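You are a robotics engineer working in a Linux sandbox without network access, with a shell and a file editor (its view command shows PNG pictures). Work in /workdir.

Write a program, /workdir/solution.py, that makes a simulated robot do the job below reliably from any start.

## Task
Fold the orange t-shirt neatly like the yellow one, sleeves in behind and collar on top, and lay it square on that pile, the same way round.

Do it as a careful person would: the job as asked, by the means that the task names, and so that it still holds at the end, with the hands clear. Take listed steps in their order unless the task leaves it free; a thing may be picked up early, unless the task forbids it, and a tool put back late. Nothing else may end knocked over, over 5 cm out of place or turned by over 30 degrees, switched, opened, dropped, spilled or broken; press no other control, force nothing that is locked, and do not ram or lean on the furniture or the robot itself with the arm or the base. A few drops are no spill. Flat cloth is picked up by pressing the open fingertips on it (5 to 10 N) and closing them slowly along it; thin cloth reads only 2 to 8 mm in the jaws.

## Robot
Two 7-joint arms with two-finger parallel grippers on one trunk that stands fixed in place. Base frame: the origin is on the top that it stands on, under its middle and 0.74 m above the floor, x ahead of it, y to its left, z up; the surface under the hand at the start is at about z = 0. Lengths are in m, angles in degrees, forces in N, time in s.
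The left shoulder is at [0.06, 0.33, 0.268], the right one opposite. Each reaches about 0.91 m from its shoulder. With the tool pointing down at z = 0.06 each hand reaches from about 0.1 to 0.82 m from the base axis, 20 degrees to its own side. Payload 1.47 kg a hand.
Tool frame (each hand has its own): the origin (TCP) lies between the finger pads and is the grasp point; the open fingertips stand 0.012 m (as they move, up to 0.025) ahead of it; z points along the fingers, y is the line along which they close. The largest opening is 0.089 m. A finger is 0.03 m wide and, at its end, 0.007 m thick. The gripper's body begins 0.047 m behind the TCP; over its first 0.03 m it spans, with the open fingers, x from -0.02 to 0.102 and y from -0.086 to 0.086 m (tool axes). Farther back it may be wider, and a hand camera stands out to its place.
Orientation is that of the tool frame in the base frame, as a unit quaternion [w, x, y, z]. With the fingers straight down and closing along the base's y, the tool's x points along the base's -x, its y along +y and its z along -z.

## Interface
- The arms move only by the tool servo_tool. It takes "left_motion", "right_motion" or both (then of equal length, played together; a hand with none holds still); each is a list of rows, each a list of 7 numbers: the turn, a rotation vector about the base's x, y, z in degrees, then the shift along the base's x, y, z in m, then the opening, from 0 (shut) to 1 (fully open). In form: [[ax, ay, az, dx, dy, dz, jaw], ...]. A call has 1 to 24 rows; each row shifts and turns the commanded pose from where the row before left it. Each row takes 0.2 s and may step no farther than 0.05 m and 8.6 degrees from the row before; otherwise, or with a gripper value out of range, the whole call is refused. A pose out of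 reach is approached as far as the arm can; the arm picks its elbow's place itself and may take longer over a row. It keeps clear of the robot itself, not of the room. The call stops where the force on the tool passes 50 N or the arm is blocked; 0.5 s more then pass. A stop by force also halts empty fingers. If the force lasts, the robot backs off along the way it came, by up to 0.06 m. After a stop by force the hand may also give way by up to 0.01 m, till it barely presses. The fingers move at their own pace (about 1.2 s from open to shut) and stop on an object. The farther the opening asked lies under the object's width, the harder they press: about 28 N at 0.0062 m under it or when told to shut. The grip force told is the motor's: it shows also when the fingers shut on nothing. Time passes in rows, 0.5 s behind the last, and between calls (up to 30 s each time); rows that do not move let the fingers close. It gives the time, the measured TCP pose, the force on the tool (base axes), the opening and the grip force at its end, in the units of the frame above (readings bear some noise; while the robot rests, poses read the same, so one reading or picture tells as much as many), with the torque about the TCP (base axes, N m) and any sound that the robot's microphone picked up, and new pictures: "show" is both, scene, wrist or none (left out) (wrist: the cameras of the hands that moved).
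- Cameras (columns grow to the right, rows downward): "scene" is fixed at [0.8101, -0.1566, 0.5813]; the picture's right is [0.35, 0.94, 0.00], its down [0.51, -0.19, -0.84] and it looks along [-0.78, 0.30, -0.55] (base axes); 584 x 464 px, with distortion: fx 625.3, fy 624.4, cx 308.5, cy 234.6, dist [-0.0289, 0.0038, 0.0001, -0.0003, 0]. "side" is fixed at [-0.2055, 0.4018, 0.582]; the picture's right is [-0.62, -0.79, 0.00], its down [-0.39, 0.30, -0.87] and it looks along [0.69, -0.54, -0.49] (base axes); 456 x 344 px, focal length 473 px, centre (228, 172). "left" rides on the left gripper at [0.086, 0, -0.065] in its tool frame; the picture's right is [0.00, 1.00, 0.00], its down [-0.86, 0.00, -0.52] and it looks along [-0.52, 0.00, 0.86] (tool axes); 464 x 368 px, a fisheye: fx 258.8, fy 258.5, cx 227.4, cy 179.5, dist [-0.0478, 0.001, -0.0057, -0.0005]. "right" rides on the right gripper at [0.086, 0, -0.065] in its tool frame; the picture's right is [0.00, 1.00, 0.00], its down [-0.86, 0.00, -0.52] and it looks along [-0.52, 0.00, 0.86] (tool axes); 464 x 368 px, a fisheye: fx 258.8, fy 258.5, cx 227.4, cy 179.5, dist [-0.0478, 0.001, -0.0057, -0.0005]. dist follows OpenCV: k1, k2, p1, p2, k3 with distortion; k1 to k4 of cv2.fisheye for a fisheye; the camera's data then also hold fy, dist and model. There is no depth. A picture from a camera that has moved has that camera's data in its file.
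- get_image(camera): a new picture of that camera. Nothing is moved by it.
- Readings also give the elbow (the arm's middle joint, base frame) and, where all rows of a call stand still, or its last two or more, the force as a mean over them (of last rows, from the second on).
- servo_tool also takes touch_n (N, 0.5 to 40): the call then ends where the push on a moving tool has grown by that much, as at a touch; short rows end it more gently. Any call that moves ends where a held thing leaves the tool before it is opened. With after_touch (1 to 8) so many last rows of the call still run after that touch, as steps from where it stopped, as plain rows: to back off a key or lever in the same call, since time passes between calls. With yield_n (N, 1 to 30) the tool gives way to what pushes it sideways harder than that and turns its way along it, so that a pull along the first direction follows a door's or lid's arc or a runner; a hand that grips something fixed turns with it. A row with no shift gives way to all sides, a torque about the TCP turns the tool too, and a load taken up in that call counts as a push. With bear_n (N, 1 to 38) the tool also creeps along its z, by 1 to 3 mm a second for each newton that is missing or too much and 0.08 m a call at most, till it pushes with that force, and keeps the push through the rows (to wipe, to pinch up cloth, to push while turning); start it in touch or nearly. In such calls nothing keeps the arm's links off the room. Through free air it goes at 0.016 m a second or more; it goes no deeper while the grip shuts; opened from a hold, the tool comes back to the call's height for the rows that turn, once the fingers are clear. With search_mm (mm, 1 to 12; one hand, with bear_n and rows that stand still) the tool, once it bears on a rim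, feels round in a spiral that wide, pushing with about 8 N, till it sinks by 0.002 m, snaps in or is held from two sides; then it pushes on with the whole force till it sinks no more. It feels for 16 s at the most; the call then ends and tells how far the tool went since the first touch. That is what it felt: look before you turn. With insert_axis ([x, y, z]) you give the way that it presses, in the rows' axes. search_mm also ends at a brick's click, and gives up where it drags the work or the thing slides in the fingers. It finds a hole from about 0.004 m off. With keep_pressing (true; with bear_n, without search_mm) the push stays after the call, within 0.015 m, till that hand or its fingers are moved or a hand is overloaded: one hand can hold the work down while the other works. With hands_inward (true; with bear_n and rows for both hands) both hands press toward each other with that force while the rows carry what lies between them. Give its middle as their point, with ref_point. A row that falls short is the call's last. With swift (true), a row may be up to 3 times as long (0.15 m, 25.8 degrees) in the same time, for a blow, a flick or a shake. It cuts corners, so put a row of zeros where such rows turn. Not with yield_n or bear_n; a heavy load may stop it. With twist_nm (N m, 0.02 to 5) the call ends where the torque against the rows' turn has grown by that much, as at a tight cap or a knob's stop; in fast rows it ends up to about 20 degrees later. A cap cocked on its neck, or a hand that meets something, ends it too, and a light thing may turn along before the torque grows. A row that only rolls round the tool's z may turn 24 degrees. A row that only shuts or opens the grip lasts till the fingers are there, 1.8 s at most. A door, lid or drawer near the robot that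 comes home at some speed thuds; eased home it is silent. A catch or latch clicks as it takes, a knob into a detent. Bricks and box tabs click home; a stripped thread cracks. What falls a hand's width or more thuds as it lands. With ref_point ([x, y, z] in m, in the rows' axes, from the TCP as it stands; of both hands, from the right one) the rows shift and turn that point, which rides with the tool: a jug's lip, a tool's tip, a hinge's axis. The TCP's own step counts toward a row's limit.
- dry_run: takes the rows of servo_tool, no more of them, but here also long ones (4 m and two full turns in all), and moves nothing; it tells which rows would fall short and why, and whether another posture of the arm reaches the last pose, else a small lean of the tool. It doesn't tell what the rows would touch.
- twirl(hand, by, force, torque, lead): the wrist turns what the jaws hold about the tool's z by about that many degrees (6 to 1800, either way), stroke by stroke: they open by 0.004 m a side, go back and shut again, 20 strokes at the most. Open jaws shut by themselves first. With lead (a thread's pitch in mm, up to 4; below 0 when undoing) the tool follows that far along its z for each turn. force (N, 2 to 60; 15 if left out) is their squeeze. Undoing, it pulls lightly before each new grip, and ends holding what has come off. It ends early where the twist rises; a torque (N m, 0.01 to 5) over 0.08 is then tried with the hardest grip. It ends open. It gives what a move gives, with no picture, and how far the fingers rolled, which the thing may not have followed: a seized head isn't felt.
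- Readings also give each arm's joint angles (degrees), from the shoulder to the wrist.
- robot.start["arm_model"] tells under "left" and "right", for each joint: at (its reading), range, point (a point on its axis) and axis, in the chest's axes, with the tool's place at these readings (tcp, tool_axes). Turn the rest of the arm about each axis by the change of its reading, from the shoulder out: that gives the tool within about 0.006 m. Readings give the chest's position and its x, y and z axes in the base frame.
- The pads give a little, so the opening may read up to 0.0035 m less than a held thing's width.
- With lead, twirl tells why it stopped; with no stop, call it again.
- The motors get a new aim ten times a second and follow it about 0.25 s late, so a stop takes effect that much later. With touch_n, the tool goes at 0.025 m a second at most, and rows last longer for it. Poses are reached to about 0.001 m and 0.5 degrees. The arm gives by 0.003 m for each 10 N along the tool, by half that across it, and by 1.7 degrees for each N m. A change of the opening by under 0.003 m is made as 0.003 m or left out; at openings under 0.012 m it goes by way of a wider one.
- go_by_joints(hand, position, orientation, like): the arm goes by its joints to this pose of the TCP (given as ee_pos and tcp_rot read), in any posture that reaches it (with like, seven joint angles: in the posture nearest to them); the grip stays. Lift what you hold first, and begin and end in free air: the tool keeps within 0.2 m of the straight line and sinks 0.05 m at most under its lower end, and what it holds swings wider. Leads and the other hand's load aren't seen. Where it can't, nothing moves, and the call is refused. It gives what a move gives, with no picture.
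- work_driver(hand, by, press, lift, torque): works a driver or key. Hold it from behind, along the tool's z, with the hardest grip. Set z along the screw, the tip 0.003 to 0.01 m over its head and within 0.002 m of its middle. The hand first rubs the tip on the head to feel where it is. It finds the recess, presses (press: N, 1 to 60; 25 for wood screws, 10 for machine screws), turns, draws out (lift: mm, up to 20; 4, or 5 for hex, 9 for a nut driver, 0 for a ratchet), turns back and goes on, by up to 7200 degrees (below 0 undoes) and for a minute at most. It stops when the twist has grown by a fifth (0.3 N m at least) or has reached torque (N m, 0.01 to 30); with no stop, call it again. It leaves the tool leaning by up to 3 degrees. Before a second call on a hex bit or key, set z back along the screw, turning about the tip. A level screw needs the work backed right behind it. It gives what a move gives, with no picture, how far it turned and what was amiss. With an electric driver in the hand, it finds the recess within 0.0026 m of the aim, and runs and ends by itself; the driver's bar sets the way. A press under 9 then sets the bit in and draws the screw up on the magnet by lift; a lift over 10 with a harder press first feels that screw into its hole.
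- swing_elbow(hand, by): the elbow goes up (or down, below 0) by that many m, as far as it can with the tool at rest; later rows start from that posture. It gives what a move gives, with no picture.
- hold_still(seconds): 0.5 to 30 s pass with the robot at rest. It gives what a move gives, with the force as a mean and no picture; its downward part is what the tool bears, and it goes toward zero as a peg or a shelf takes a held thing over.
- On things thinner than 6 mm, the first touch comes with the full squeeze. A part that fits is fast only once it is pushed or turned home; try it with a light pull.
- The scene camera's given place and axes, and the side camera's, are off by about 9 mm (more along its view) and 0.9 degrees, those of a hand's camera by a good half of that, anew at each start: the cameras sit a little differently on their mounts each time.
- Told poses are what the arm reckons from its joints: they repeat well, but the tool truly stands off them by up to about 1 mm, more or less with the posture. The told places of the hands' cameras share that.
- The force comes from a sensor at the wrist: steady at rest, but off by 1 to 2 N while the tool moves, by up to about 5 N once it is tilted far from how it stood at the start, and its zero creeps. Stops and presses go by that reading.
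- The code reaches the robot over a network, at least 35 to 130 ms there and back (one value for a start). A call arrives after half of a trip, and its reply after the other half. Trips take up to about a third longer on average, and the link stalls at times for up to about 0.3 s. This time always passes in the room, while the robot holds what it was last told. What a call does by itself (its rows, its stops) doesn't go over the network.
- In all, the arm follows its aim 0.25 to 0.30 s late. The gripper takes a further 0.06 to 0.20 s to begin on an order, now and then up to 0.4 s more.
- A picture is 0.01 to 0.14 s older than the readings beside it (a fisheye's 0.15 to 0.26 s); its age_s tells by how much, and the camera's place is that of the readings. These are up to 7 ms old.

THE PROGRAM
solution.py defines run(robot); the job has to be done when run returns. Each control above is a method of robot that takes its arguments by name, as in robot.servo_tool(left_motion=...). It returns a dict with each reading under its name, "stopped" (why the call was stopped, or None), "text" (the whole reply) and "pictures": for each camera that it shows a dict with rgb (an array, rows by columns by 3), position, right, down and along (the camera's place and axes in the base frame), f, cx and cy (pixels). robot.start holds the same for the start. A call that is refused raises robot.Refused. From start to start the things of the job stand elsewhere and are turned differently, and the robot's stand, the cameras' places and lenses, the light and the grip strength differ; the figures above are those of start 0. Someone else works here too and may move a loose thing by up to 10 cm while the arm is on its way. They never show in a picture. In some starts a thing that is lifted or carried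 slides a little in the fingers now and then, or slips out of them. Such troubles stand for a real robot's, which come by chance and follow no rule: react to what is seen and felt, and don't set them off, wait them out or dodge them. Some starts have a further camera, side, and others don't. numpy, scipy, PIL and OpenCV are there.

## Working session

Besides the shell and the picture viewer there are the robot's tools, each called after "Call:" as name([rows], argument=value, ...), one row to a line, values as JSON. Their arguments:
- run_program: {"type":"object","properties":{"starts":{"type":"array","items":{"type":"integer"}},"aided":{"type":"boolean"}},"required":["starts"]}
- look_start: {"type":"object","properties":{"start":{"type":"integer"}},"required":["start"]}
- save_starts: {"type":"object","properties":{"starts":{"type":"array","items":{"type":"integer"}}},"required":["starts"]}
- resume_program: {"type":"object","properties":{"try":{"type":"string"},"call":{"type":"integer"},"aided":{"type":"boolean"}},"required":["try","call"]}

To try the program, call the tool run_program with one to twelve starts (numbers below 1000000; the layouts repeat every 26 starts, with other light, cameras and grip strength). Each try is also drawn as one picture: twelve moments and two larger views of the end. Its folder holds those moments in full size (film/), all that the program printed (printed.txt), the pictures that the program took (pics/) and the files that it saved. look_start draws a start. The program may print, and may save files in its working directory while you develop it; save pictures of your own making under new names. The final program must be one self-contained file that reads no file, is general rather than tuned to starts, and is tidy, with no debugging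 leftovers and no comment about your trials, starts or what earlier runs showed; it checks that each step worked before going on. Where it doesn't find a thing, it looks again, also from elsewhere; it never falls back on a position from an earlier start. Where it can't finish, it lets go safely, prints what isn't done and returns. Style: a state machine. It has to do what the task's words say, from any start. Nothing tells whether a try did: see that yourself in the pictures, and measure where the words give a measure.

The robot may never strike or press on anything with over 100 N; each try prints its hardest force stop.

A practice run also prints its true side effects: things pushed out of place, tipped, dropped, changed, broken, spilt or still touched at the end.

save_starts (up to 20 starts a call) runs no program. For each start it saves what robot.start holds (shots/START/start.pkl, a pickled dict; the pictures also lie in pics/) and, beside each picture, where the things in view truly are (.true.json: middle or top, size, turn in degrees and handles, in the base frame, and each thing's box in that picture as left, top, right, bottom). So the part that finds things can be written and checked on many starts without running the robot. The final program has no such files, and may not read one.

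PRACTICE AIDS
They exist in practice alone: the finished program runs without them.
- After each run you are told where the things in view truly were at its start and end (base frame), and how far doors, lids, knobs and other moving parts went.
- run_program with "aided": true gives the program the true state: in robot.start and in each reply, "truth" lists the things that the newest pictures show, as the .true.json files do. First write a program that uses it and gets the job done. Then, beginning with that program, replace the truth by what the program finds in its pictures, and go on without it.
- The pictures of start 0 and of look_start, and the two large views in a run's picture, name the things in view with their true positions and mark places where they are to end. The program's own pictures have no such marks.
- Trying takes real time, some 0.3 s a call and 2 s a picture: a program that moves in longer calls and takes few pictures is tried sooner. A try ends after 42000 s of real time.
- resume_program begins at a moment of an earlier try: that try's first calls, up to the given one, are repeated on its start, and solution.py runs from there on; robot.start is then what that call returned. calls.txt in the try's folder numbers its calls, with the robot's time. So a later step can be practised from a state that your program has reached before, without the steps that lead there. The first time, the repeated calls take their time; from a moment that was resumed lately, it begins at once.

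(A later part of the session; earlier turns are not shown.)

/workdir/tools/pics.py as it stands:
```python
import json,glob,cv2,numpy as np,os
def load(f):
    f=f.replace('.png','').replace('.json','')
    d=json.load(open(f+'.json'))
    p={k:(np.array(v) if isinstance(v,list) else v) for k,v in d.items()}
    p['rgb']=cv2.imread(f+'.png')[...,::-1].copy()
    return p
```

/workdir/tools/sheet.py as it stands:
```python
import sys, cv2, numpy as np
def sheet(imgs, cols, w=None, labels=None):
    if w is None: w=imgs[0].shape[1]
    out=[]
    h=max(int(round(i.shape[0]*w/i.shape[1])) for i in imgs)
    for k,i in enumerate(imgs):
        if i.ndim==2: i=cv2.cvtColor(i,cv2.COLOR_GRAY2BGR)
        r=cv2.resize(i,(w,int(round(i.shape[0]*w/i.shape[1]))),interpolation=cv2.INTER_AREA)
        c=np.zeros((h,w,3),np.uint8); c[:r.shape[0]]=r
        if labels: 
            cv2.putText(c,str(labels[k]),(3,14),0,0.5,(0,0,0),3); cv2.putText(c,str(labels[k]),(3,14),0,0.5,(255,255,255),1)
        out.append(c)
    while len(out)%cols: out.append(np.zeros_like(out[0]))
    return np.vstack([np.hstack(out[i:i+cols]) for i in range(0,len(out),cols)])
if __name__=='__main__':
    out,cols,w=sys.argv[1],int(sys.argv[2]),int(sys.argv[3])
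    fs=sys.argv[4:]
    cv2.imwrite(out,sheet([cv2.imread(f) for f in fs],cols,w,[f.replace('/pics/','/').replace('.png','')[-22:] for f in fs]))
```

```bash
cd /workdir; cat src/8_hands.py src/9_job.py
```

```text
# ------------------------------------------------------------------------------- handling cloth

FINGER_HALF_WIDTH = 0.015
TRAILING_LEAN = 20.0  # as cloth is put down the fingers point back along it, so that its end falls flat


def by_fingertips(leg, hands):
    """The leg shifted so that leaning fingers end where upright ones would."""
    leg = leg.copy()
    for hand in hands:
        lean = np.radians(norm(leg[:, hand, 4:]))
        leg[:, hand, :2] -= TIP * np.sin(lean)[:, None] * unit(leg[:, hand, 4:])
        leg[:, hand, 2] += TIP * (np.cos(lean) - 1) + FINGER_HALF_WIDTH * np.sin(lean) * 0.7
    return leg


def raised(pose, by):
    return pose + np.eye(len(pose))[2] * by


def arc(start, end, height, count=13):
    """Rows from start to end, with z in the third column going over an arc of this height."""
    angles = np.linspace(0, np.pi, count)
    rows = start + np.outer((1 - np.cos(angles)) / 2, end - start)
    rows[:, 2] += height * np.sin(angles)
    return rows


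def trailing(way, count):
    return -TRAILING_LEAN * np.outer(np.clip(np.linspace(-0.5, 1.2, count), 0, 1), unit(way))


class Hands:
    """The ways to take up cloth and put it down."""

    def __init__(self, arms, eyes):
        self.arms, self.eyes = arms, eyes

    def choose(self, plans, hands_of=lambda plan: (0, 1)):
        """Of plans (cost, legs, levels, ...) in rising cost, the one that the arms can follow best, eased."""
        tried = []
        for plan in plans:
            if len(tried) >= 8 or tried and min(tried)[0] < plan[0] + 2:
                break
            path, worst = eased_path(self.eyes.room, plan[1], plan[2], hands_of(plan))
            path = [by_fingertips(leg, hands_of(plan)) for leg in path]
            tried.append((plan[0] + worst, len(tried), worst, path, plan))
        log("choose", np.array([(t[4][0], t[2]) for t in tried]).round(1).tolist())  #DEV
        for _, _, worst, path, plan in sorted(tried):
            for approach in self.arms.routes(self.eyes.room, path[0][0])[:1] if worst < BLOCKED else ():
                if self.arms.in_reach(approach + path):
                    return path, plan
        raise Setback("the arms cannot make this move")

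    def pinch(self, hands, down, opening):
        """Go down this leg, press the open fingertips on the cloth and close them."""
        self.arms.travel(self.eyes.room, down[0], jaw=opening)
        if not self.arms.move([down], hands=hands, stride=0.02, touch_n=9) and not self.arms.at(down[-1]):
            raise Setback("a hand fell short")
        self.arms.grip(hands, (opening, opening / 2, 0), bear_n=7)
        if not self.holds(hands):
            raise Setback("the fingers caught no cloth")

    def holds(self, hands):
        return self.arms.widths[list(hands)].min() > EMPTY

    def put_down(self, hands, leg, way, opening=0.35, stride=0.045):
        """Carry the cloth along the leg, let go and draw the fingers off it."""
        self.arms.follow([leg], hands=hands, stride=stride)
        held = self.holds(hands)
        self.arms.grip(hands, (opening, opening))
        away = np.repeat(self.arms.poses[None], 2, 0)
        for hand in hands:
            away[:, hand, :3] += np.c_[np.outer((0.018, 0.03), unit(way)), (0.015, 0.07)]
        self.arms.move([away[:1], away[1:]], hands=hands, stride=0.025)
        if not held:
            raise Setback("the cloth slipped from the fingers")

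    def fold_with_one(self, start, end, height, opening=0.4):
        """Take the cloth at start and fold it over to end."""
        room, way = self.eyes.room, end[:2] - start[:2]
        over = arc(start, end, height)
        rows = np.r_[between(raised(start, 0.05), start, 3), over]
        level = np.r_[1, 1, 1, np.linspace(1, 0, len(over))]
        tilt = np.r_[np.zeros((3, 2)), trailing(way, len(over))]
        plans = []
        for hand, turn in itertools.product((0, 1), (90, -90)):
            yaw = wrist_yaw(hand, (start[:2] + end[:2]) / 2, bearing(way) + turn)
            poses = stance(hand, rows[:, :2], rows[:, 2], yaw, tilt, level)
            legs = [np.stack([poses, np.tile(aside, (len(poses), 1))][::1 - 2 * hand], 1)
                    for aside in parking(room, 1 - hand)]
            costs = [strain(room, leg).max() for leg in legs]
            leg = legs[np.argmin(np.round(costs))]
            plans.append((min(min(costs), 10) + abs(poses[:, 3] - yaw).max() / 10, [leg[:3], leg[3:]], [1, level[3:]], hand))
        (down, over), (*_, hand) = self.choose(sorted(plans, key=lambda plan: plan[0]), lambda plan: plan[3:])
        self.pinch((hand,), down, opening)
        self.put_down((hand,), over, way, stride=0.022)

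    def fold_with_both(self, starts, ends, z, end_z, height, opening=0.4):
        """Take the cloth at two places and fold it over to two others."""
        way = ends.mean(0) - starts.mean(0)
        plans = []
        for order, turns in itertools.product((1, -1), CLOSE_TURNS):
            start, end = pair_at(*starts[::order], z), pair_at(*ends[::order], end_z)
            end[3] = wrap(end[3], start[3])
            over = arc(start, end, height)
            level = np.linspace(1, 0, len(over))
            legs = [pair_stance(between(raised(start, 0.05), start, 3), turns, 1.0),
                    pair_stance(over, turns, level, trailing(way, len(over)))]
            plans.append((strain(self.eyes.room, np.concatenate(legs)).max() / BLOCKED, legs, [1, level]))
        (down, over), _ = self.choose(sorted(plans, key=lambda plan: plan[0])[:3])
        self.pinch((0, 1), down, opening)
        self.put_down((0, 1), over, way, stride=0.035)

    def hanging(self, cost, pick, start, end, turns, clearance=0.04):
        """The plan to take cloth up at the pair pose pick, let it hang, and lay it from start to end."""
        room = self.eyes.room
        top = raised(start, clearance)
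        over = np.r_[(2 * pick[:2] + top[:2]) / 3, top[2], (2 * pick[3] + top[3]) / 3, pick[4]]
        up = np.r_[between(pick, over, 7)[:-1], between(over, np.r_[top[:4], pick[4]], 7)]
        level = np.clip(np.linspace(1, -2, len(up)), 0, 1)
        legs = [pair_stance(between(raised(pick, 0.05), pick, 3), turns, 1.0), pair_stance(up, turns, level),
                self.laying_leg(top, start, end, turns)]
        swept = np.concatenate([between(*leg[:, :2], 5) for leg in legs[1][3:]])
        cost += tightness(room.grid.read(room.tall, swept).min() + 0.01, 0.12, 4)
        return cost, legs, [1, level, 0], top, start, end, turns

    @staticmethod
    def laying_leg(top, start, end, turns):
        pairs = np.r_[[top], between(start, end, 10)]
        return pair_stance(pairs, turns, 0.0, trailing(end[:2] - start[:2], len(pairs)))

    def stretch(self, most):
        """Part the hands till the cloth between them is taut; give half their distance."""
        arms = self.arms
        line = arms.poses[0, :2] - arms.poses[1, :2]
        outward = np.zeros((2, 6))
        outward[:, :2] = np.outer((1, -1), unit(line))
        leg = arms.poses + np.arange(0, max(most - norm(line) / 2, 0.001), 0.005)[:, None, None] * outward
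        leg = leg[:max(np.cumprod(strain(self.eyes.room, leg) < BLOCKED).sum(), 1)]
        stopped = arms.move([leg], hands=(0, 1), stride=0.005, touch_n=4) if len(leg) > 1 else None
        if stopped:
            arms.move([(arms.poses - 0.003 * outward)[None]], hands=(0, 1))
        tips = arms.poses[:, :3] + TIP * attitude(arms.poses).apply([0, 0, 1])
        return norm(tips[0] - tips[1]) / 2

    def hang(self, plans, opening=0.4, widest=None):
        """Hang the cloth from both hands and lay it out, first drawing it taut if widest is given."""
        (down, up, lay), (*_, name, top, start, end, turns) = self.choose(plans)
        log("hang", name, "pick", down[-1, :, :2].ravel(), "start", start, "end", end, turns)  #DEV
        self.pinch((0, 1), down, opening)
        self.arms.follow([up], hands=(0, 1))
        if widest is not None and self.holds((0, 1)):
            taut = self.stretch(widest)
            log("taut", taut)  #DEV
            for half in np.linspace(taut, min(taut, end[4]), 3):
                leg = self.laying_leg(*(np.r_[pair[:4], half] for pair in (top, start, end)), turns)
                (leg,), worst = eased_path(self.eyes.room, [leg], [0], start=self.arms.poses)
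                leg = by_fingertips(leg, (0, 1))
                if worst < BLOCKED and self.arms.in_reach([leg]):
                    lay = leg
                    break
        self.put_down((0, 1), lay, end[:2] - start[:2])
        return name, start, end


# --------------------------------------------------------------------------------------- the job

MOST_HANGS = 6
MOST_SETBACKS = 4


class Job:
    """A state machine: each state does one step, checks it and names the state to follow."""

    def __init__(self, robot):
        self.arms = Arms(robot)
        self.eyes = Eyes(self.arms)
        self.hands = Hands(self.arms, self.eyes)
        self.pile = self.planner = self.shape = self.fit = self.frame = None
        self.last_hang = self.last_way = None
        self.hangs = self.setbacks = self.snags = 0
        self.random = np.random.default_rng(1)
        self.flaps = []

    def prepare(self):
        self.arms.rise(0.38)
        self.eyes.survey()
        room = self.eyes.room
        if not (room.shirt.any() and room.pile.any()):
            raise Setback("the shirt or the pile is not to be seen")
        self.eyes.calibrate((room.middle(room.shirt) + room.middle(room.pile)) / 2)
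        return self.inspect

    def take_stock(self):
        """Map the room anew and measure the pile."""
        self.eyes.survey()
        if not (self.eyes.room.shirt.any() and self.eyes.room.pile.any()):
            raise Setback("the shirt or the pile is not to be seen")
        self.pile = self.eyes.pile()
        self.eyes.room.pile_top = self.pile.top

    def inspect(self):
        """Tell whether the shirt lies flat and face down, at a place where it can be folded."""
        self.take_stock()
        self.planner = Planner(self.eyes.room, self.pile)
        self.shape = self.eyes.shirt(self.eyes.room.middle(self.eyes.room.shirt))
        self.fit = fit = self.shape.fit()
        keep("look", shape_image(self.shape, fit))  #DEV
        log("fit", fit.frame, fit.score, fit.cover, np.array(fit.sleeves) * 1e4, "print", self.shape.shows_print, np.array([v for k, v in sorted(fit.parts.items())]).round(1), "foldcost", self.planner.fold_cost(fit.frame)[0])  #DEV
        if self.lies_flat() and not self.shape.shows_print and self.planner.fold_cost(fit.frame)[0] < BLOCKED:
            self.frame = fit.frame
            self.flaps = list(itertools.product((1, -1), ("hem", "sleeve")))
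            return self.fold_side
        return self.spread if self.hangs < MOST_HANGS else None

    def lies_flat(self):
        fit = self.fit
        return fit.score > 0.72 and fit.cover > 0.94 and min(fit.sleeves) > 12e-4

    def grips(self):
        """Pairs of places to hang the shirt by: the edge they are thought to be on, the places, a doubt."""
        shape, fit = self.shape, self.fit
        on_pattern = {edge: [shape.inside(on_table(fit.frame, side * across, along), 0.013) for side in (1, -1)]
                      for edge, ((across, along), *_) in HANGS.items()}
        known = fit.score > 0.5 and fit.cover > 0.8
        if known and (self.last_hang == "hem" or self.lies_flat()):
            yield "shoulders", on_pattern["shoulders"], 0
        if known or fit.shows_hem():
            yield "hem", on_pattern["hem"], 15 * (self.last_hang == "hem" and not self.lies_flat())
        if self.last_way is not None and not (known or fit.shows_hem() and self.last_hang != "hem"):
            back = bearing(-self.last_way)
            places = [shape.inside(shape.tip(heading(back + turn)), 0.013) for turn in (-45, 45)]
            yield None if self.last_hang == "hem" else "hem", places, 0
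        tips = [shape.inside(corner, 0.015) for corner in shape.corners()]
        pairs = sorted(itertools.combinations(tips, 2), key=lambda pair: -norm(pair[0] - pair[1]))
        for rank, (a, b) in enumerate(pairs[:4]):
            yield None, [a, b], 30 + 5 * rank

    def hang_plans(self, grips):
        """Ways to hang and lay the shirt, the most promising first."""
        room, planner, face = self.eyes.room, self.planner, -1 if self.shape.shows_print else 1
        options = []
        for (edge, places, doubt), side, turns in itertools.product(grips, (1, -1), TURNS):
            pick = pair_at(*places[::side], PINCH_Z + room.height(places))
            strained = pair_cost(room, pick, turns, 1.0)[0]
            if pick[4] < 0.06 or strained > 4 * BLOCKED:
                continue
            doubt += min(strained, 12 + strained / 20) + 200 * room.height(places) + self.random.uniform(0, self.snags)
            sides, choices = ((side * face, -side * face), planner.choices((edge, side * face, turns))) if edge else (
                (1, -1), planner.blind_choices(turns))
            for laid_side, costs in zip(sides, choices):
                options += [(doubt + costs[place], edge, pick, laid_side, turns, planner.frames[place])
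                            for place in planner.best_places(costs)]
        for cost, edge, pick, side, turns, frame in sorted(options, key=lambda option: option[0]):
            start, end = planner.laying_pairs(frame, edge or "shoulders", side)
            cost, legs, levels, *rest = self.hands.hanging(cost, pick, start[0], end[0], turns)
            yield cost, legs, levels, edge, *rest

    def spread(self):
        """Hang the shirt from both hands and lay it out again."""
        plans = self.hang_plans(list(self.grips()))
        self.hangs += 1
        self.last_hang, start, end = self.hands.hang(plans, widest=0.18)
        self.last_way = unit(end[:2] - start[:2])
        self.snags = 0
        return self.inspect

    def fold_side(self):
        """Fold the next corner of the hem, or the next sleeve, over onto the back."""
        side, part = self.flaps[0]
        shape, frame, half = self.shape, self.frame, self.pile.width / 2
        across, along = in_frame(frame, shape.rim)
        if part == "hem":
            start = on_table(frame, side * ((side * across)[(along > 0.01) & (along < 0.05)].max() - 0.014), 0.02)
            short, height = 0.017, 0.04
        else:
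            outward = heading(frame[2] + side * 80)
            start = shape.inside(shape.tip(outward, shape.rim[(along > 0.26) & (along < 0.34)]), 0.013)
            short, height = -0.012, 0.07
        across, along = in_frame(frame, start)
        end = on_table(frame, side * (2 * half - short) - across, along)
        log("flap", side, part, across, along, "to", in_frame(frame, end)[0])  #DEV
        self.hands.fold_with_one(np.r_[start, PINCH_Z], np.r_[end, LAY_Z], height)
        self.flaps.pop(0)
        self.shape = self.eyes.shirt(on_table(frame, 0, 0.21))
        across, along = in_frame(frame, self.shape.rim)  #DEV
        log("  extents", [[round(1000 * (s * across)[abs(along - u) < 0.01].max(initial=0)) for u in (0.02, 0.08, 0.14, 0.2, 0.26, 0.32, 0.36)] for s in (1, -1)], along.min(), along.max())  #DEV
        keep("flap", shape_image(self.shape, marks=[start, end]))  #DEV
        return self.fold_side if self.flaps else self.halve

    def halve(self):
        """Fold the hem up to the shoulders."""
        shape = self.eyes.shirt(on_table(self.frame, 0, 0.21), 0.01)
        box = Box(shape, self.frame[2])
        log("strip", box.frame, box.width, box.length, box.fill, box.proud)  #DEV
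        keep("strip", shape_image(shape, box=box))  #DEV
        half = max(box.width / 2 - 0.02, 0.066)
        across = np.array([half, -half])
        self.hands.fold_with_both(on_table(box.frame, across, 0.014), on_table(box.frame, across, box.length - 0.045),
                                  PINCH_Z + 0.002, 0.05, 0.135)
        self.frame = np.r_[on_table(box.frame, 0, box.length / 2), box.frame[2]]
        return self.stack

    def stack(self):
        """Take the folded shirt by its folded edge and turn it over onto the pile."""
        self.take_stock()
        shape = self.eyes.shirt(on_table(self.frame, 0, 0.11), 0.012)
        box = Box(shape, self.frame[2])
        log("packet", box.frame, box.width, box.length, box.fill, box.proud)  #DEV
        keep("packet", shape_image(shape, box=box))  #DEV
        half = max(box.width / 2 - 0.018, 0.066)
        plans = []
        for side, turns in itertools.product((1, -1), CLOSE_TURNS):
            pick = pair_on(box.frame, side * half, 0.016, PINCH_Z + 0.006)
            start, end = self.pile.landing(-side, half)
            if max(abs(pick[3] - 90), abs(end[3] - 90)) < 140:
                cost = pair_cost(self.eyes.room, np.array([pick, start, end]), turns).max() / BLOCKED
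                cost, legs, levels, *rest = self.hands.hanging(cost, pick, start, end, turns)
                plans.append((cost, legs, levels, None, *rest))
        self.hands.hang(sorted(plans, key=lambda plan: plan[0]), opening=0.55)
        return self.check

    def check(self):
        shape = self.eyes.shirt(self.pile.middle, self.pile.top + 0.01)
        box = Box(shape, self.pile.frame[2])
        log("result", np.array(in_frame(self.pile.frame, box.frame[:2])), wrap(box.frame[2] - self.pile.frame[2]), box.width, box.length, box.fill, box.proud)  #DEV
        keep("result", shape_image(shape, box=self.pile))  #DEV
        return None

    def let_go(self):
        """Lower what the hands hold, open them and lift them clear."""
        arms = self.arms
        shut = [hand for hand in (0, 1) if arms.jaws[hand] < 0.05]
        if shut:
            low = arms.poses.copy()
            low[shut, 2] = np.minimum(low[shut, 2], 0.1)
            leg = between(arms.poses, low, 12)
            arms.move([leg[:max(np.cumprod(strain(self.eyes.room, leg) < 2 * BLOCKED).sum(), 1)]])
            arms.grip(shut, (0.4, 0.4))
        arms.rise(0.14)

    def run(self):
        state = self.prepare
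        while state:
            log("STATE", state.__name__, self.arms.reading["time_s"])  #DEV
            try:
                state = state()
            except Setback as setback:
                log("SETBACK", setback)  #DEV
                self.let_go()
                self.setbacks += 1
                self.snags += 4
                if self.setbacks > MOST_SETBACKS:
                    return
                state = self.inspect if state == self.spread else state


def run(robot):
    Job(robot).run()
```

```bash
cd /workdir; cat tools/mock.py tools/digest.sh tools/looks.py tools/build.py tools/mocks.sh; ls tools runs | head -100 | tr '\n' ' '
```

```text
"""kinematic mock with an ideal cloth: python tools/mock.py layouts..."""
import sys,os,time,traceback; sys.path.insert(0,'/workdir/tools')
import lib; from lib import *
from world import world
from pics import load
import glob,pickle
D='/tmp/mock/'+(sys.argv[1] if len(sys.argv)>1 else 'x'); os.makedirs(D,exist_ok=True); os.chdir(D)
G=Grid((-0.4,-1.2),(1.3,1.2),0.002)
PIC=load('/workdir/runs/005_start0/pics/002_left')
r_,c_=np.indices((368,464)); u=(c_-PIC['cx'])/PIC['f']; v=(r_-PIC['cy'])/PIC['fy']; rd=np.hypot(u,v)+1e-9
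th=np.linspace(0,1.4,300); T=np.interp(rd,th*np.polyval([*PIC['dist'][::-1],1],th**2),th)
RAY=np.dstack([u/rd*np.sin(T),v/rd*np.sin(T),np.cos(T)])
def poly(im,xy,col): cv2.fillPoly(im,[np.round((xy-G.low)/G.cell)[:,::-1].astype(np.int32)],col)
class Mock:
    class Refused(Exception): pass
    def __init__(s,k):
        s.room,s.pile=world(k); st=pickle.load(open(f'/workdir/shots/{k}/start.pkl','rb'))
        s.pos=[np.array(st[h+'_ee_pos'],float) for h in HANDS]; s.rot=[Rotation.from_quat(np.roll(st[h+'_tcp_rot'],-1)) for h in HANDS]
        s.j=[st[h+'_joint angles'][-1] for h in HANDS]; s.w=[.089,.089]; s.t=0; s.start=s.reply(); R=s.room
        s.base=np.zeros((*G.xy.shape[:2],3),np.uint8); s.base[:]=(120,140,155)
        s.base[(R.grid.read(R.floor,G.xy)<0)&(R.grid.read(R.low,G.xy)>0)]=(150,140,120); s.base[(abs(G.xy[...,1])>.89)|(G.xy[...,0]>.94)|(G.xy[...,0]<-.1)]=(150,140,120)
        P=s.pile; w=P.width/2; L=P.length
        s.base[R.grid.read(R.low,G.xy)<-.004]=(220,220,220)
        poly(s.base,on_table(P.frame,np.array([w,w,.05,0,-.05,-w,-w]),np.array([0,L-.016,L,L-.015,L,L-.016,0])),(200,170,70))
        s.heap=R.grid.read(R.shirt.astype(float),G.xy)>.5; s.shirt=None; s.worst=0
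    def reply(s,**k):
        d={'stopped':None,'text':'every row is in reach','time_s':s.t,**k}
        for i,h in enumerate(HANDS):
            d.update({h+'_ee_pos':s.pos[i].copy(),h+'_tcp_rot':np.roll(s.rot[i].as_quat(),1),h+'_grip_width':s.w[i],h+'_elbow':np.array([0,0,.6]),h+'_contact_force':[0,0,0],h+'_joint angles':[s.j[i]]})
        return d
    def servo_tool(s,swift=False,touch_n=None,bear_n=None,**k):
        for i,h in enumerate(HANDS):
            rows=k.get(h+'_motion',[])
            assert len(rows)<=24
            for r in rows[:2] if touch_n else rows:
                assert norm(np.array(r[3:6]))<=(.15 if swift else .05) and norm(np.array(r[:3]))<=(25.8 if swift else 8.6) and 0<=r[6]<=1,r
                s.pos[i]=s.pos[i]+r[3:6]; s.rot[i]=Rotation.from_rotvec(r[:3],degrees=True)*s.rot[i]; s.w[i]=max(r[6]*.089,.004)
                s.j[i]=wrap((1-2*i)*(bearing(-s.rot[i].apply([1,0,0]))-bearing(s.pos[i][:2]-SHOULDERS[i,:2])-180),s.j[i])
        s.t+=.5+.2*max(len(k.get(h+'_motion',[])) for h in HANDS)
        return s.reply(stopped='touch' if touch_n else None)
    def dry_run(s,**k): return s.reply()
    def get_image(s,camera):
        i=HANDS.index(camera); A=s.rot[i].apply([[0,1,0],[-.857,0,-.515],[-.515,0,.857]]); e=s.pos[i]+s.rot[i].apply(EYE_PLACE)
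        im=s.base.copy()
        if s.shirt is None: im[s.heap]=(200,110,60)
        else:
            poly(im,s.shirt,(200,110,60))
            if s.green is not None: poly(im,s.green,(60,100,60))
        d=RAY@A; xy=e[:2]+d[...,:2]*((.012-e[2])/np.minimum(d[...,2],-.01))[...,None]; ix=((xy-G.low)/G.cell).astype(np.float32)
        return s.reply(pictures={camera:{**PIC,'rgb':cv2.remap(im,ix[...,1],ix[...,0],1),'position':e,'right':A[0],'down':A[1],'along':A[2]}})
FLAT=[(.152,0),(.152,.235),(.195,.25),(.2,.3),(.17,.35),(.14,.372),(.061,.403),(.05,.42),(.03,.409)]
def sym(l,r=None): return np.array(l+[(-a,b) for a,b in (r or l)[::-1]])
STRIP=[(.094,0),(.094,.39)]+FLAT[-3:]
def trial(k,face0=1):
    m=Mock(k); j=Job(m); ev=[]; st={'face':face0,'n':0}
    hang=j.hands.hang
    def put(frame,pts,green=False):
        m.shirt=on_table(frame,*pts.T); m.green=on_table(frame,np.array([.05,.05,-.05,-.05]),np.array([.2,.26,.26,.2])) if green else None
    def h(plans,**kw):
        ch=j.hands.choose; got={}
        def c(*a):
            r=ch(*a); got['p']=r; return r
        j.hands.choose=c
        try: name,s,e=hang(plans,**kw)
        finally: j.hands.choose=ch
        worst=strain(j.eyes.room,np.concatenate(got['p'][0])).max()
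        way=bearing(e[:2]-s[:2]); ev.append(f'{name}{e[3]:.0f}:{worst:.0f}')
        if 'widest' not in kw: put(m.pile.frame,sym([(.094,0),(.094,.229)])); return name,s,e
        pk=got['p'][0][0][-1]; st['n']+=1
        if st['n']>1:
            w0=pk[:,:2].mean(0)-m.shirt.mean(0); cr=lambda a,b:np.sign(a[0]*b[1]-a[1]*b[0])
            st['face']*=cr(w0,pk[0,:2]-pk[1,:2])*cr(heading(way),heading(e[3]))
        if st['n']==1: put([*e[:2],way+180],np.array([(.15,0),(.17,.33),(-.11,.38),(-.13,0)]),st['face']<0); return name,s,e
        if name in('hem',None): fr=[*(e[:2]+.016*heading(way)),way+180]
        elif name=='shoulders': fr=[*(e[:2]-.355*heading(way)),way]
        else:
            sd=np.sign(in_frame(j.fit.frame,pk[:,:2].mean(0))[0])*(1 if j.shape.shows_print==(st['face']<0) else -1); a=way-90*sd
            fr=[*(e[:2]-.135*heading(way)-.185*heading(a)),a]
        put(np.array(fr),sym(FLAT if name=='shoulders' else FLAT[:2]+[(.152,.36)]+FLAT[5:]),st['face']<0); return name,s,e
    j.hands.hang=h
    f1,f2=j.hands.fold_with_one,j.hands.fold_with_both
    def one(*a,**kw):
        f1(*a,**kw); ev.append('f')
        if len(j.flaps)==1: put(j.frame,sym(STRIP))
    def two(*a,**kw):
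        f2(*a,**kw); ev.append('half'); put(j.frame,sym([(.094,.2)]+STRIP[1:]))
    j.hands.fold_with_one,j.hands.fold_with_both=one,two
    lg=lib.log
    def l(*a):
        if a[0]=='SETBACK': ev.append('!'+str(a[1])[:12])
        if a[0]=='STATE': ev.append('|') if a[1]=='check' else 0
        lg(*a)
    lib.log=l; lib.MOST_SETBACKS=1; lib.MOST_HANGS=6; t=time.time()
    try: j.run()
    except Exception: traceback.print_exc()
    lib.log=lg
    print(k,face0,'%.0fs sim %.0f'%(time.time()-t,m.t),*ev,flush=True)
if __name__=='__main__':
    if os.path.exists('log.txt'): os.remove('log.txt')
    for a in sys.argv[1:]: trial(int(a.strip('u')),-1 if 'u' in a else 1)
#!/bin/bash
cd /workdir
for d in $(ls -d runs/$1_start* | sort -t t -k3 -n); do echo "${d##*start}: $(grep -h '^hang\|SETBACK\|^taut\|^STATE \(halve\|stack\|check\)\|^flap\|^part' $d/log.txt | awk '{printf "%s ", ($1=="hang")?$2:($1=="taut")?int($2*1000):($1=="STATE")?$2:($1=="flap")?"f":($1=="part")?"p":"!"$3$4$5}')"; done
"""looks.py RUN [pattern] [size] [starts...]: one row per start"""
import sys,glob,cv2,numpy as np,re
sys.path.insert(0,'/workdir/tools')
from sheet import sheet
run=sys.argv[1]; pat=sys.argv[2] if len(sys.argv)>2 else 'look'; w=int(sys.argv[3]) if len(sys.argv)>3 else 120
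ds=sorted(glob.glob(f'/workdir/runs/{run}_start*'),key=lambda d:int(d.split('start')[1]))
if len(sys.argv)>4: ds=[d for d in ds if d.split('start')[1] in sys.argv[4:]]
rows=[[f for f in sorted(glob.glob(d+'/k*.png'),key=lambda f:int(re.search(r'/k(\d+)_',f)[1])) if re.search(pat,f.split('/')[-1])] for d in ds]
n=min(max(len(r) for r in rows),1560//w); ims=[];L=[]
flat=max(len(r) for r in rows)*2<=1560//w
for d,r in zip(ds,rows):
    r=r[:n]
    for i in range(len(r) if flat else n):
        ims.append(cv2.resize(cv2.imread(r[i]),(300,300)) if i<len(r) else np.zeros((300,300,3),np.uint8)); L.append(d.split('start')[1]+':'+r[i].split('/')[-1][1:].split('_')[0] if i<len(r) else '')
cv2.imwrite('/workdir/view/a.png',sheet(ims,(1560//w)//n*n if flat else n,w,L))
import glob,sys,re
final='final' in sys.argv
extra=[a for a in sys.argv[1:] if a.endswith('.py')]
parts=sorted(glob.glob('/workdir/src/[1-9]*.py'))
txt=''.join(open(p).read() for p in parts)
if final:
    txt=''.join(l for l in txt.splitlines(True) if '#DEV' not in l)
else:
    txt+=open('/workdir/src/0_dev.py').read()+''.join(open(e).read() for e in extra)
open('/workdir/'+('solution.py' if 'lib' not in sys.argv else 'tools/lib.py'),'w').write(txt)
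compile(txt,'solution','exec')
#!/bin/bash
cd /workdir; export OMP_NUM_THREADS=1 OPENBLAS_NUM_THREADS=1
echo "$@" | tr ' ' '\n' | xargs -P2 -n1 python tools/mock.py 2>&1 | cut -c1-220
runs: 003_start0 004_start0 004_start23 004_start24 005_start0 005_start1 005_start10 005_start11 005_start2 005_start3 005_start4 005_start5 005_start6 005_start7 005_start8 005_start9 006_start12 006_start13 006_start14 006_start15 006_start16 006_start17 006_start18 006_start19 006_start20 006_start21 006_start22 007_start0 007_start16 007_start2 007_start23 007_start3 007_start4 007_start7 007_start8 007_start9 008_start4 009_start4 010_start4 011_start4 012_start4 013_start4 014_start4 015_start0 016_start0 016_start10 016_start13 016_start16 016_start17 016_start2 016_start23 016_start3 016_start6 016_start7 016_start8 016_start9 017_start0 017_start10 017_start13 017_start16 017_start17 017_start2 017_start23 017_start3 017_start6 017_start7 017_start8 017_start9  tools: build.py crop.py digest.sh layouts.py lib.py looks.py mock.py mocks.sh pics.py sheet.py show.sh world.py 
```

```bash
cd /workdir; bash tools/digest.sh 017; python tools/looks.py 017 look 190; cut -c1-330 runs/017_start7/log.txt | tail -60
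```

```text
0: None 149 hem 149 shoulders 145 !clothslippedfrom None 182 hem 148 shoulders 143 
2: None 152 hem 147 !armscannotmake hem 168 !clothslippedfrom None !fingerscaughtno None 171 
3: None 144 hem 150 shoulders 163 !clothslippedfrom None 177 hem 112 hem 143 
6: None 146 hem 153 shoulders 160 !clothslippedfrom None 180 hem 162 !clothslippedfrom None 207 
7: None 142 hem 153 shoulders 158 !clothslippedfrom None 176 hem 149 f f !handfellshort f !armscannotmake f !armscannotmake f !armscannotmake 
8: None 147 hem 152 shoulders 129 !armscannotmake !armscannotmake !armscannotmake 
9: None 146 hem 136 shoulders 143 shoulders 135 hem 153 shoulders 140 
10: None 144 hem 143 shoulders 162 hem 147 shoulders 136 hem 147 
13: None 147 p hem 148 shoulders 145 !clothslippedfrom None 185 hem 171 None 156 
16: None 157 !clothslippedfrom None 188 hem 179 hem 153 shoulders 146 !clothslippedfrom None 188 
17: None 143 hem 151 None 151 hem 150 shoulders p 139 hem 145 
23: None 148 hem 151 shoulders 140 hem 172 !clothslippedfrom hem 171 None 177 
  mv t=219  swift | l [464, 26, 81, 13, -6, -1] f[0, 0, 0] w35.9 e[32, 41, 40] j[151, -63, -99, 110, -60, 74, -93] | r [194, -40, 81, 195, 8, 2] f[0, 0, 1] w35.5 e[-6, -32, 54] j[16, -27, 60, 161, 31, 33, 32]
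elbow up 0 [0.232 0.308 0.51 ] None
  mv t=224  touch_n | l [464, 26, 31, 12, -5, -1] f[0, 0, 1] w35.9 e[27, 32, 48] j[170, -38, -132, 115, -32, 47, -110] | r [195, -38, 32, 195, 7, 2] f[0, 0, 1] w35.5 e[1, -28, 56] j[-3, -13, 77, 163, 21, 17, 40]
  mv t=230  bear_n | l [464, 24, 28, 12, -5, -1] f[0, -2, 7] w3.7 e[27, 33, 48] j[171, -38, -132, 115, -34, 46, -110] | r [196, -37, 28, 195, 7, 2] f[0, -1, 6] w3.7 e[1, -27, 56] j[-6, -12, 81, 163, 19, 16, 42]
  mv t=234  | l [582, 92, 489, 90, 16, -8] f[0, 0, 0] w3.3 e[19, 33, 54] j[160, -20, -119, 64, -20, 88, -55] | r [586, -188, 490, 270, 12, 4] f[0, 0, 0] w3.7 e[17, -31, 54] j[9, 12, 8, 62, -1, 94, -74]
  mv t=236 stopped in row 6 (left hand): the force on the tool changed by as much as was asked; the commanded pose now lies on the row's line, as far along as the tool got touch_n | l [581, 106, 489, 90, 16, -8] f[0, -3, 0] w3.3 e[18, 33, 54] j[156, -18, -117, 66, -18, 87, -57] SHORT 21 | r [586, -201, 490, 271, 12, 4] f[0, 3, 0
  mv t=237  | l [582, 104, 489, 90, 16, -8] f[0, -2, -1] w3.3 e[18, 33, 54] j[157, -18, -117, 65, -19, 88, -56] | r [586, -199, 490, 270, 12, 4] f[0, 2, 0] w3.7 e[16, -31, 55] j[8, 10, 7, 64, 0, 93, -76]
taut 0.149
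  mv t=241  | l [174, 97, 43, 90, 17, 5] f[0, -2, 0] w3.3 e[9, 37, 56] j[100, -17, -31, 168, -50, 36, 24] | r [182, -191, 43, 270, 0, -21] f[-1, 3, 1] w3.7 e[-3, -33, 55] j[23, -24, 44, 170, 8, 47, -36]
  mv t=244  | l [174, 96, 42, 90, 17, 5] f[0, 0, 0] w31.1 e[9, 37, 56] j[100, -17, -31, 168, -50, 36, 24] | r [181, -191, 42, 270, 0, -21] f[-1, 0, 1] w31.4 e[-3, -33, 55] j[23, -24, 44, 170, 8, 47, -36]
  mv t=245  | l [143, 97, 112, 90, 17, 5] f[0, 0, 0] w31.1 e[12, 45, 53] j[106, -36, -24, 167, -38, 57, 20] | r [151, -191, 112, 270, 1, -21] f[-1, 0, 1] w31.4 e[-10, -41, 51] j[35, -45, 36, 168, 14, 70, -39]
STATE inspect 244.9
  mv t=248  swift | l [319, 183, 492, 151, 10, -6] f[0, 0, 0] w88.8 e[8, 50, 51] j[88, -45, -25, 106, -26, 104, 29] | r [318, -184, 492, 210, 10, 6] f[0, 0, 1] w88.8 e[-8, -33, 53] j[5, -38, 12, 107, 11, 98, -12]
  mv t=250  swift | l [360, 430, 493, 198, 16, 5] f[0, 0, 0] w88.8 e[-1, 53, 47] j[64, -56, -29, 106, -42, 111, 43] | r [360, -430, 492, 161, 16, -5] f[0, -1, 1] w88.8 e[-7, -30, 53] j[-15, -37, -2, 111, -2, 90, 2]
  pic 17 room
  mv t=252  swift | l [356, 349, 492, 184, 12, 1] f[0, 0, 0] w88.8 e[2, 53, 49] j[72, -51, -29, 104, -35, 111, 39] | r [306, -502, 401, 145, 0, 0] f[0, 0, 0] w88.8 e[-5, -30, 54] j[-21, -33, -9, 118, -5, 95, 6]
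  pic 18 pile
pile [0.388 0.348] -146.691 0.185 0.217 z 0.025 ends [98  0] fill 0.994 [0.009 0.005 0.003 0.004]
  mv t=259  swift | l [331, 5, 492, 130, 11, -13] f[0, 0, 0] w88.8 e[12, 41, 55] j[106, -26, -38, 96, -21, 88, 17] | r [306, -502, 400, 145, 0, 0] f[0, 0, 0] w88.8 e[-5, -30, 54] j[-21, -33, -9, 118, -5, 95, 6]
  pic 19 look
fit [ 0.164 -0.054  0.414] 0.765 0.998 [79.92 32.4 ] print False [0.8 0.9 0.9 0.8 0.9 0.6 0.6 0.8] foldcost 4.999
STATE fold_side 259.0
flap 1 hem 0.142 0.02 to 0.035
choose [[0.4, 0.4]]
  mv t=263  swift | l [307, 503, 401, 215, 0, 0] f[0, 0, 0] w35.2 e[-6, 53, 46] j[50, -58, -40, 114, -36, 113, 46] | r [183, 89, 80, 180, 0, 0] f[-1, 0, 1] w35.9 e[14, -26, 55] j[20, 13, 54, 134, -18, 39, 87]
  mv t=266  touch_n | r [183, 88, 29, 180, 0, 0] f[0, 0, 0] w35.9 e[17, -23, 53] j[26, 22, 45, 135, -29, 33, 94]
  mv t=272  bear_n | r [183, 89, 27, 180, 0, 0] f[-1, -2, 8] w4.4 e[17, -23, 53] j[27, 22, 45, 135, -29, 32, 94]
  mv t=275  | r [183, -28, 40, 180, 0, 20] f[0, 0, 1] w4.1 e[5, -30, 56] j[40, -6, 38, 164, 80, 8, 0]
  mv t=276  | r [183, -28, 40, 180, 0, 20] f[0, 0, 1] w31.1 e[5, -30, 56] j[39, -6, 38, 164, 80, 8, 0]
  mv t=278  | r [183, -58, 110, 180, 0, 20] f[0, 0, 0] w31.1 e[-8, -39, 52] j[36, -38, 34, 172, 56, 35, 22]
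  mv t=281  swift | l [332, -4, 493, 129, 11, -13] f[0, 0, 0] w88.8 e[12, 40, 55] j[108, -25, -39, 95, -21, 88, 16] | r [306, -502, 399, 145, 0, 0] f[-1, 0, 1] w88.4 e[-7, -34, 54] j[-4, -35, -20, 118, -11, 96, 14]
  extents [[81, 87, 98, 120, 226, 187, 153], [151, 147, 150, 150, 192, 183, 177]] -0.022 0.416
  pic 20 flap
STATE fold_side 280.7
flap 1 sleeve 0.212 0.276 to -0.005
choose [[0.4, 0.4]]
  mv t=284  swift | l [438, 160, 80, 0, 0, 0] f[0, 0, 0] w35.9 e[25, 54, 37] j[122, -71, -86, 133, -73, 80, -106] | r [306, -503, 401, 145, 0, 0] f[0, 0, 1] w35.5 e[-7, -34, 54] j[-4, -35, -20, 117, -11, 96, 13]
elbow up 0 [0.147 0.345 0.552] None
  mv t=289  touch_n | l [437, 160, 29, 0, 0, 0] f[0, 0, 0] w35.9 e[19, 36, 53] j[149, -20, -128, 139, -31, 32, -133]
  mv t=296  bear_n | l [438, 158, 27, 1, 0, 0] f[0, -1, 7] w3.0 e[20, 36, 53] j[150, -21, -128, 139, -32, 32, -131]
  mv t=299  | l [439, -51, 66, 1, 0, 15] f[0, 0, 0] w3.0 e[35, 30, 31] j[175, -82, -89, 93, -82, 106, -91] SHORT 28
SETBACK a hand fell short
  mv t=301  | l [439, -51, 66, 1, -1, 15] f[0, 0, 0] w35.5 e[35, 30, 31] j[175, -82, -89, 93, -82, 106, -91]
  mv t=302  | l [441, -49, 116, 1, 0, 14] f[0, 0, 0] w35.5 e[35, 30, 34] j[175, -76, -88, 91, -76, 106, -92] SHORT 24
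STATE fold_side 301.7
flap 1 sleeve 0.212 0.276 to -0.005
choose [[0.4, 0.4]]
dry left hand would fall short: row 1, 2, 3, 4, 12 (row 1: joint 1 at its end (1 is at the shoulder); short by 0.051 m and 0.0 degrees; another posture of the arm reaches the last pose)
SETBACK the arms cannot make this move
  mv t=303  | l [442, -48, 140, 1, 0, 14] f[0, 0, 0] w35.5 e[34, 30, 37] j[175, -70, -89, 90, -71, 105, -93]
STATE fold_side 303.0
flap 1 sleeve 0.212 0.276 to -0.005
choose [[0.4, 0.4]]
dry left hand would fall short: row 1, 2, 3, 11 (row 1: joint 1 at its end (1 is at the shoulder); short by 0.108 m and 0.0 degrees; another posture of the arm reaches the last pose)
SETBACK the arms cannot make this move
STATE fold_side 303.0
flap 1 sleeve 0.212 0.276 to -0.005
choose [[0.4, 0.4]]
dry left hand would fall short: row 1, 2, 3, 11 (row 1: joint 1 at its end (1 is at the shoulder); short by 0.108 m and 0.0 degrees; another posture of the arm reaches the last pose)
SETBACK the arms cannot make this move
```

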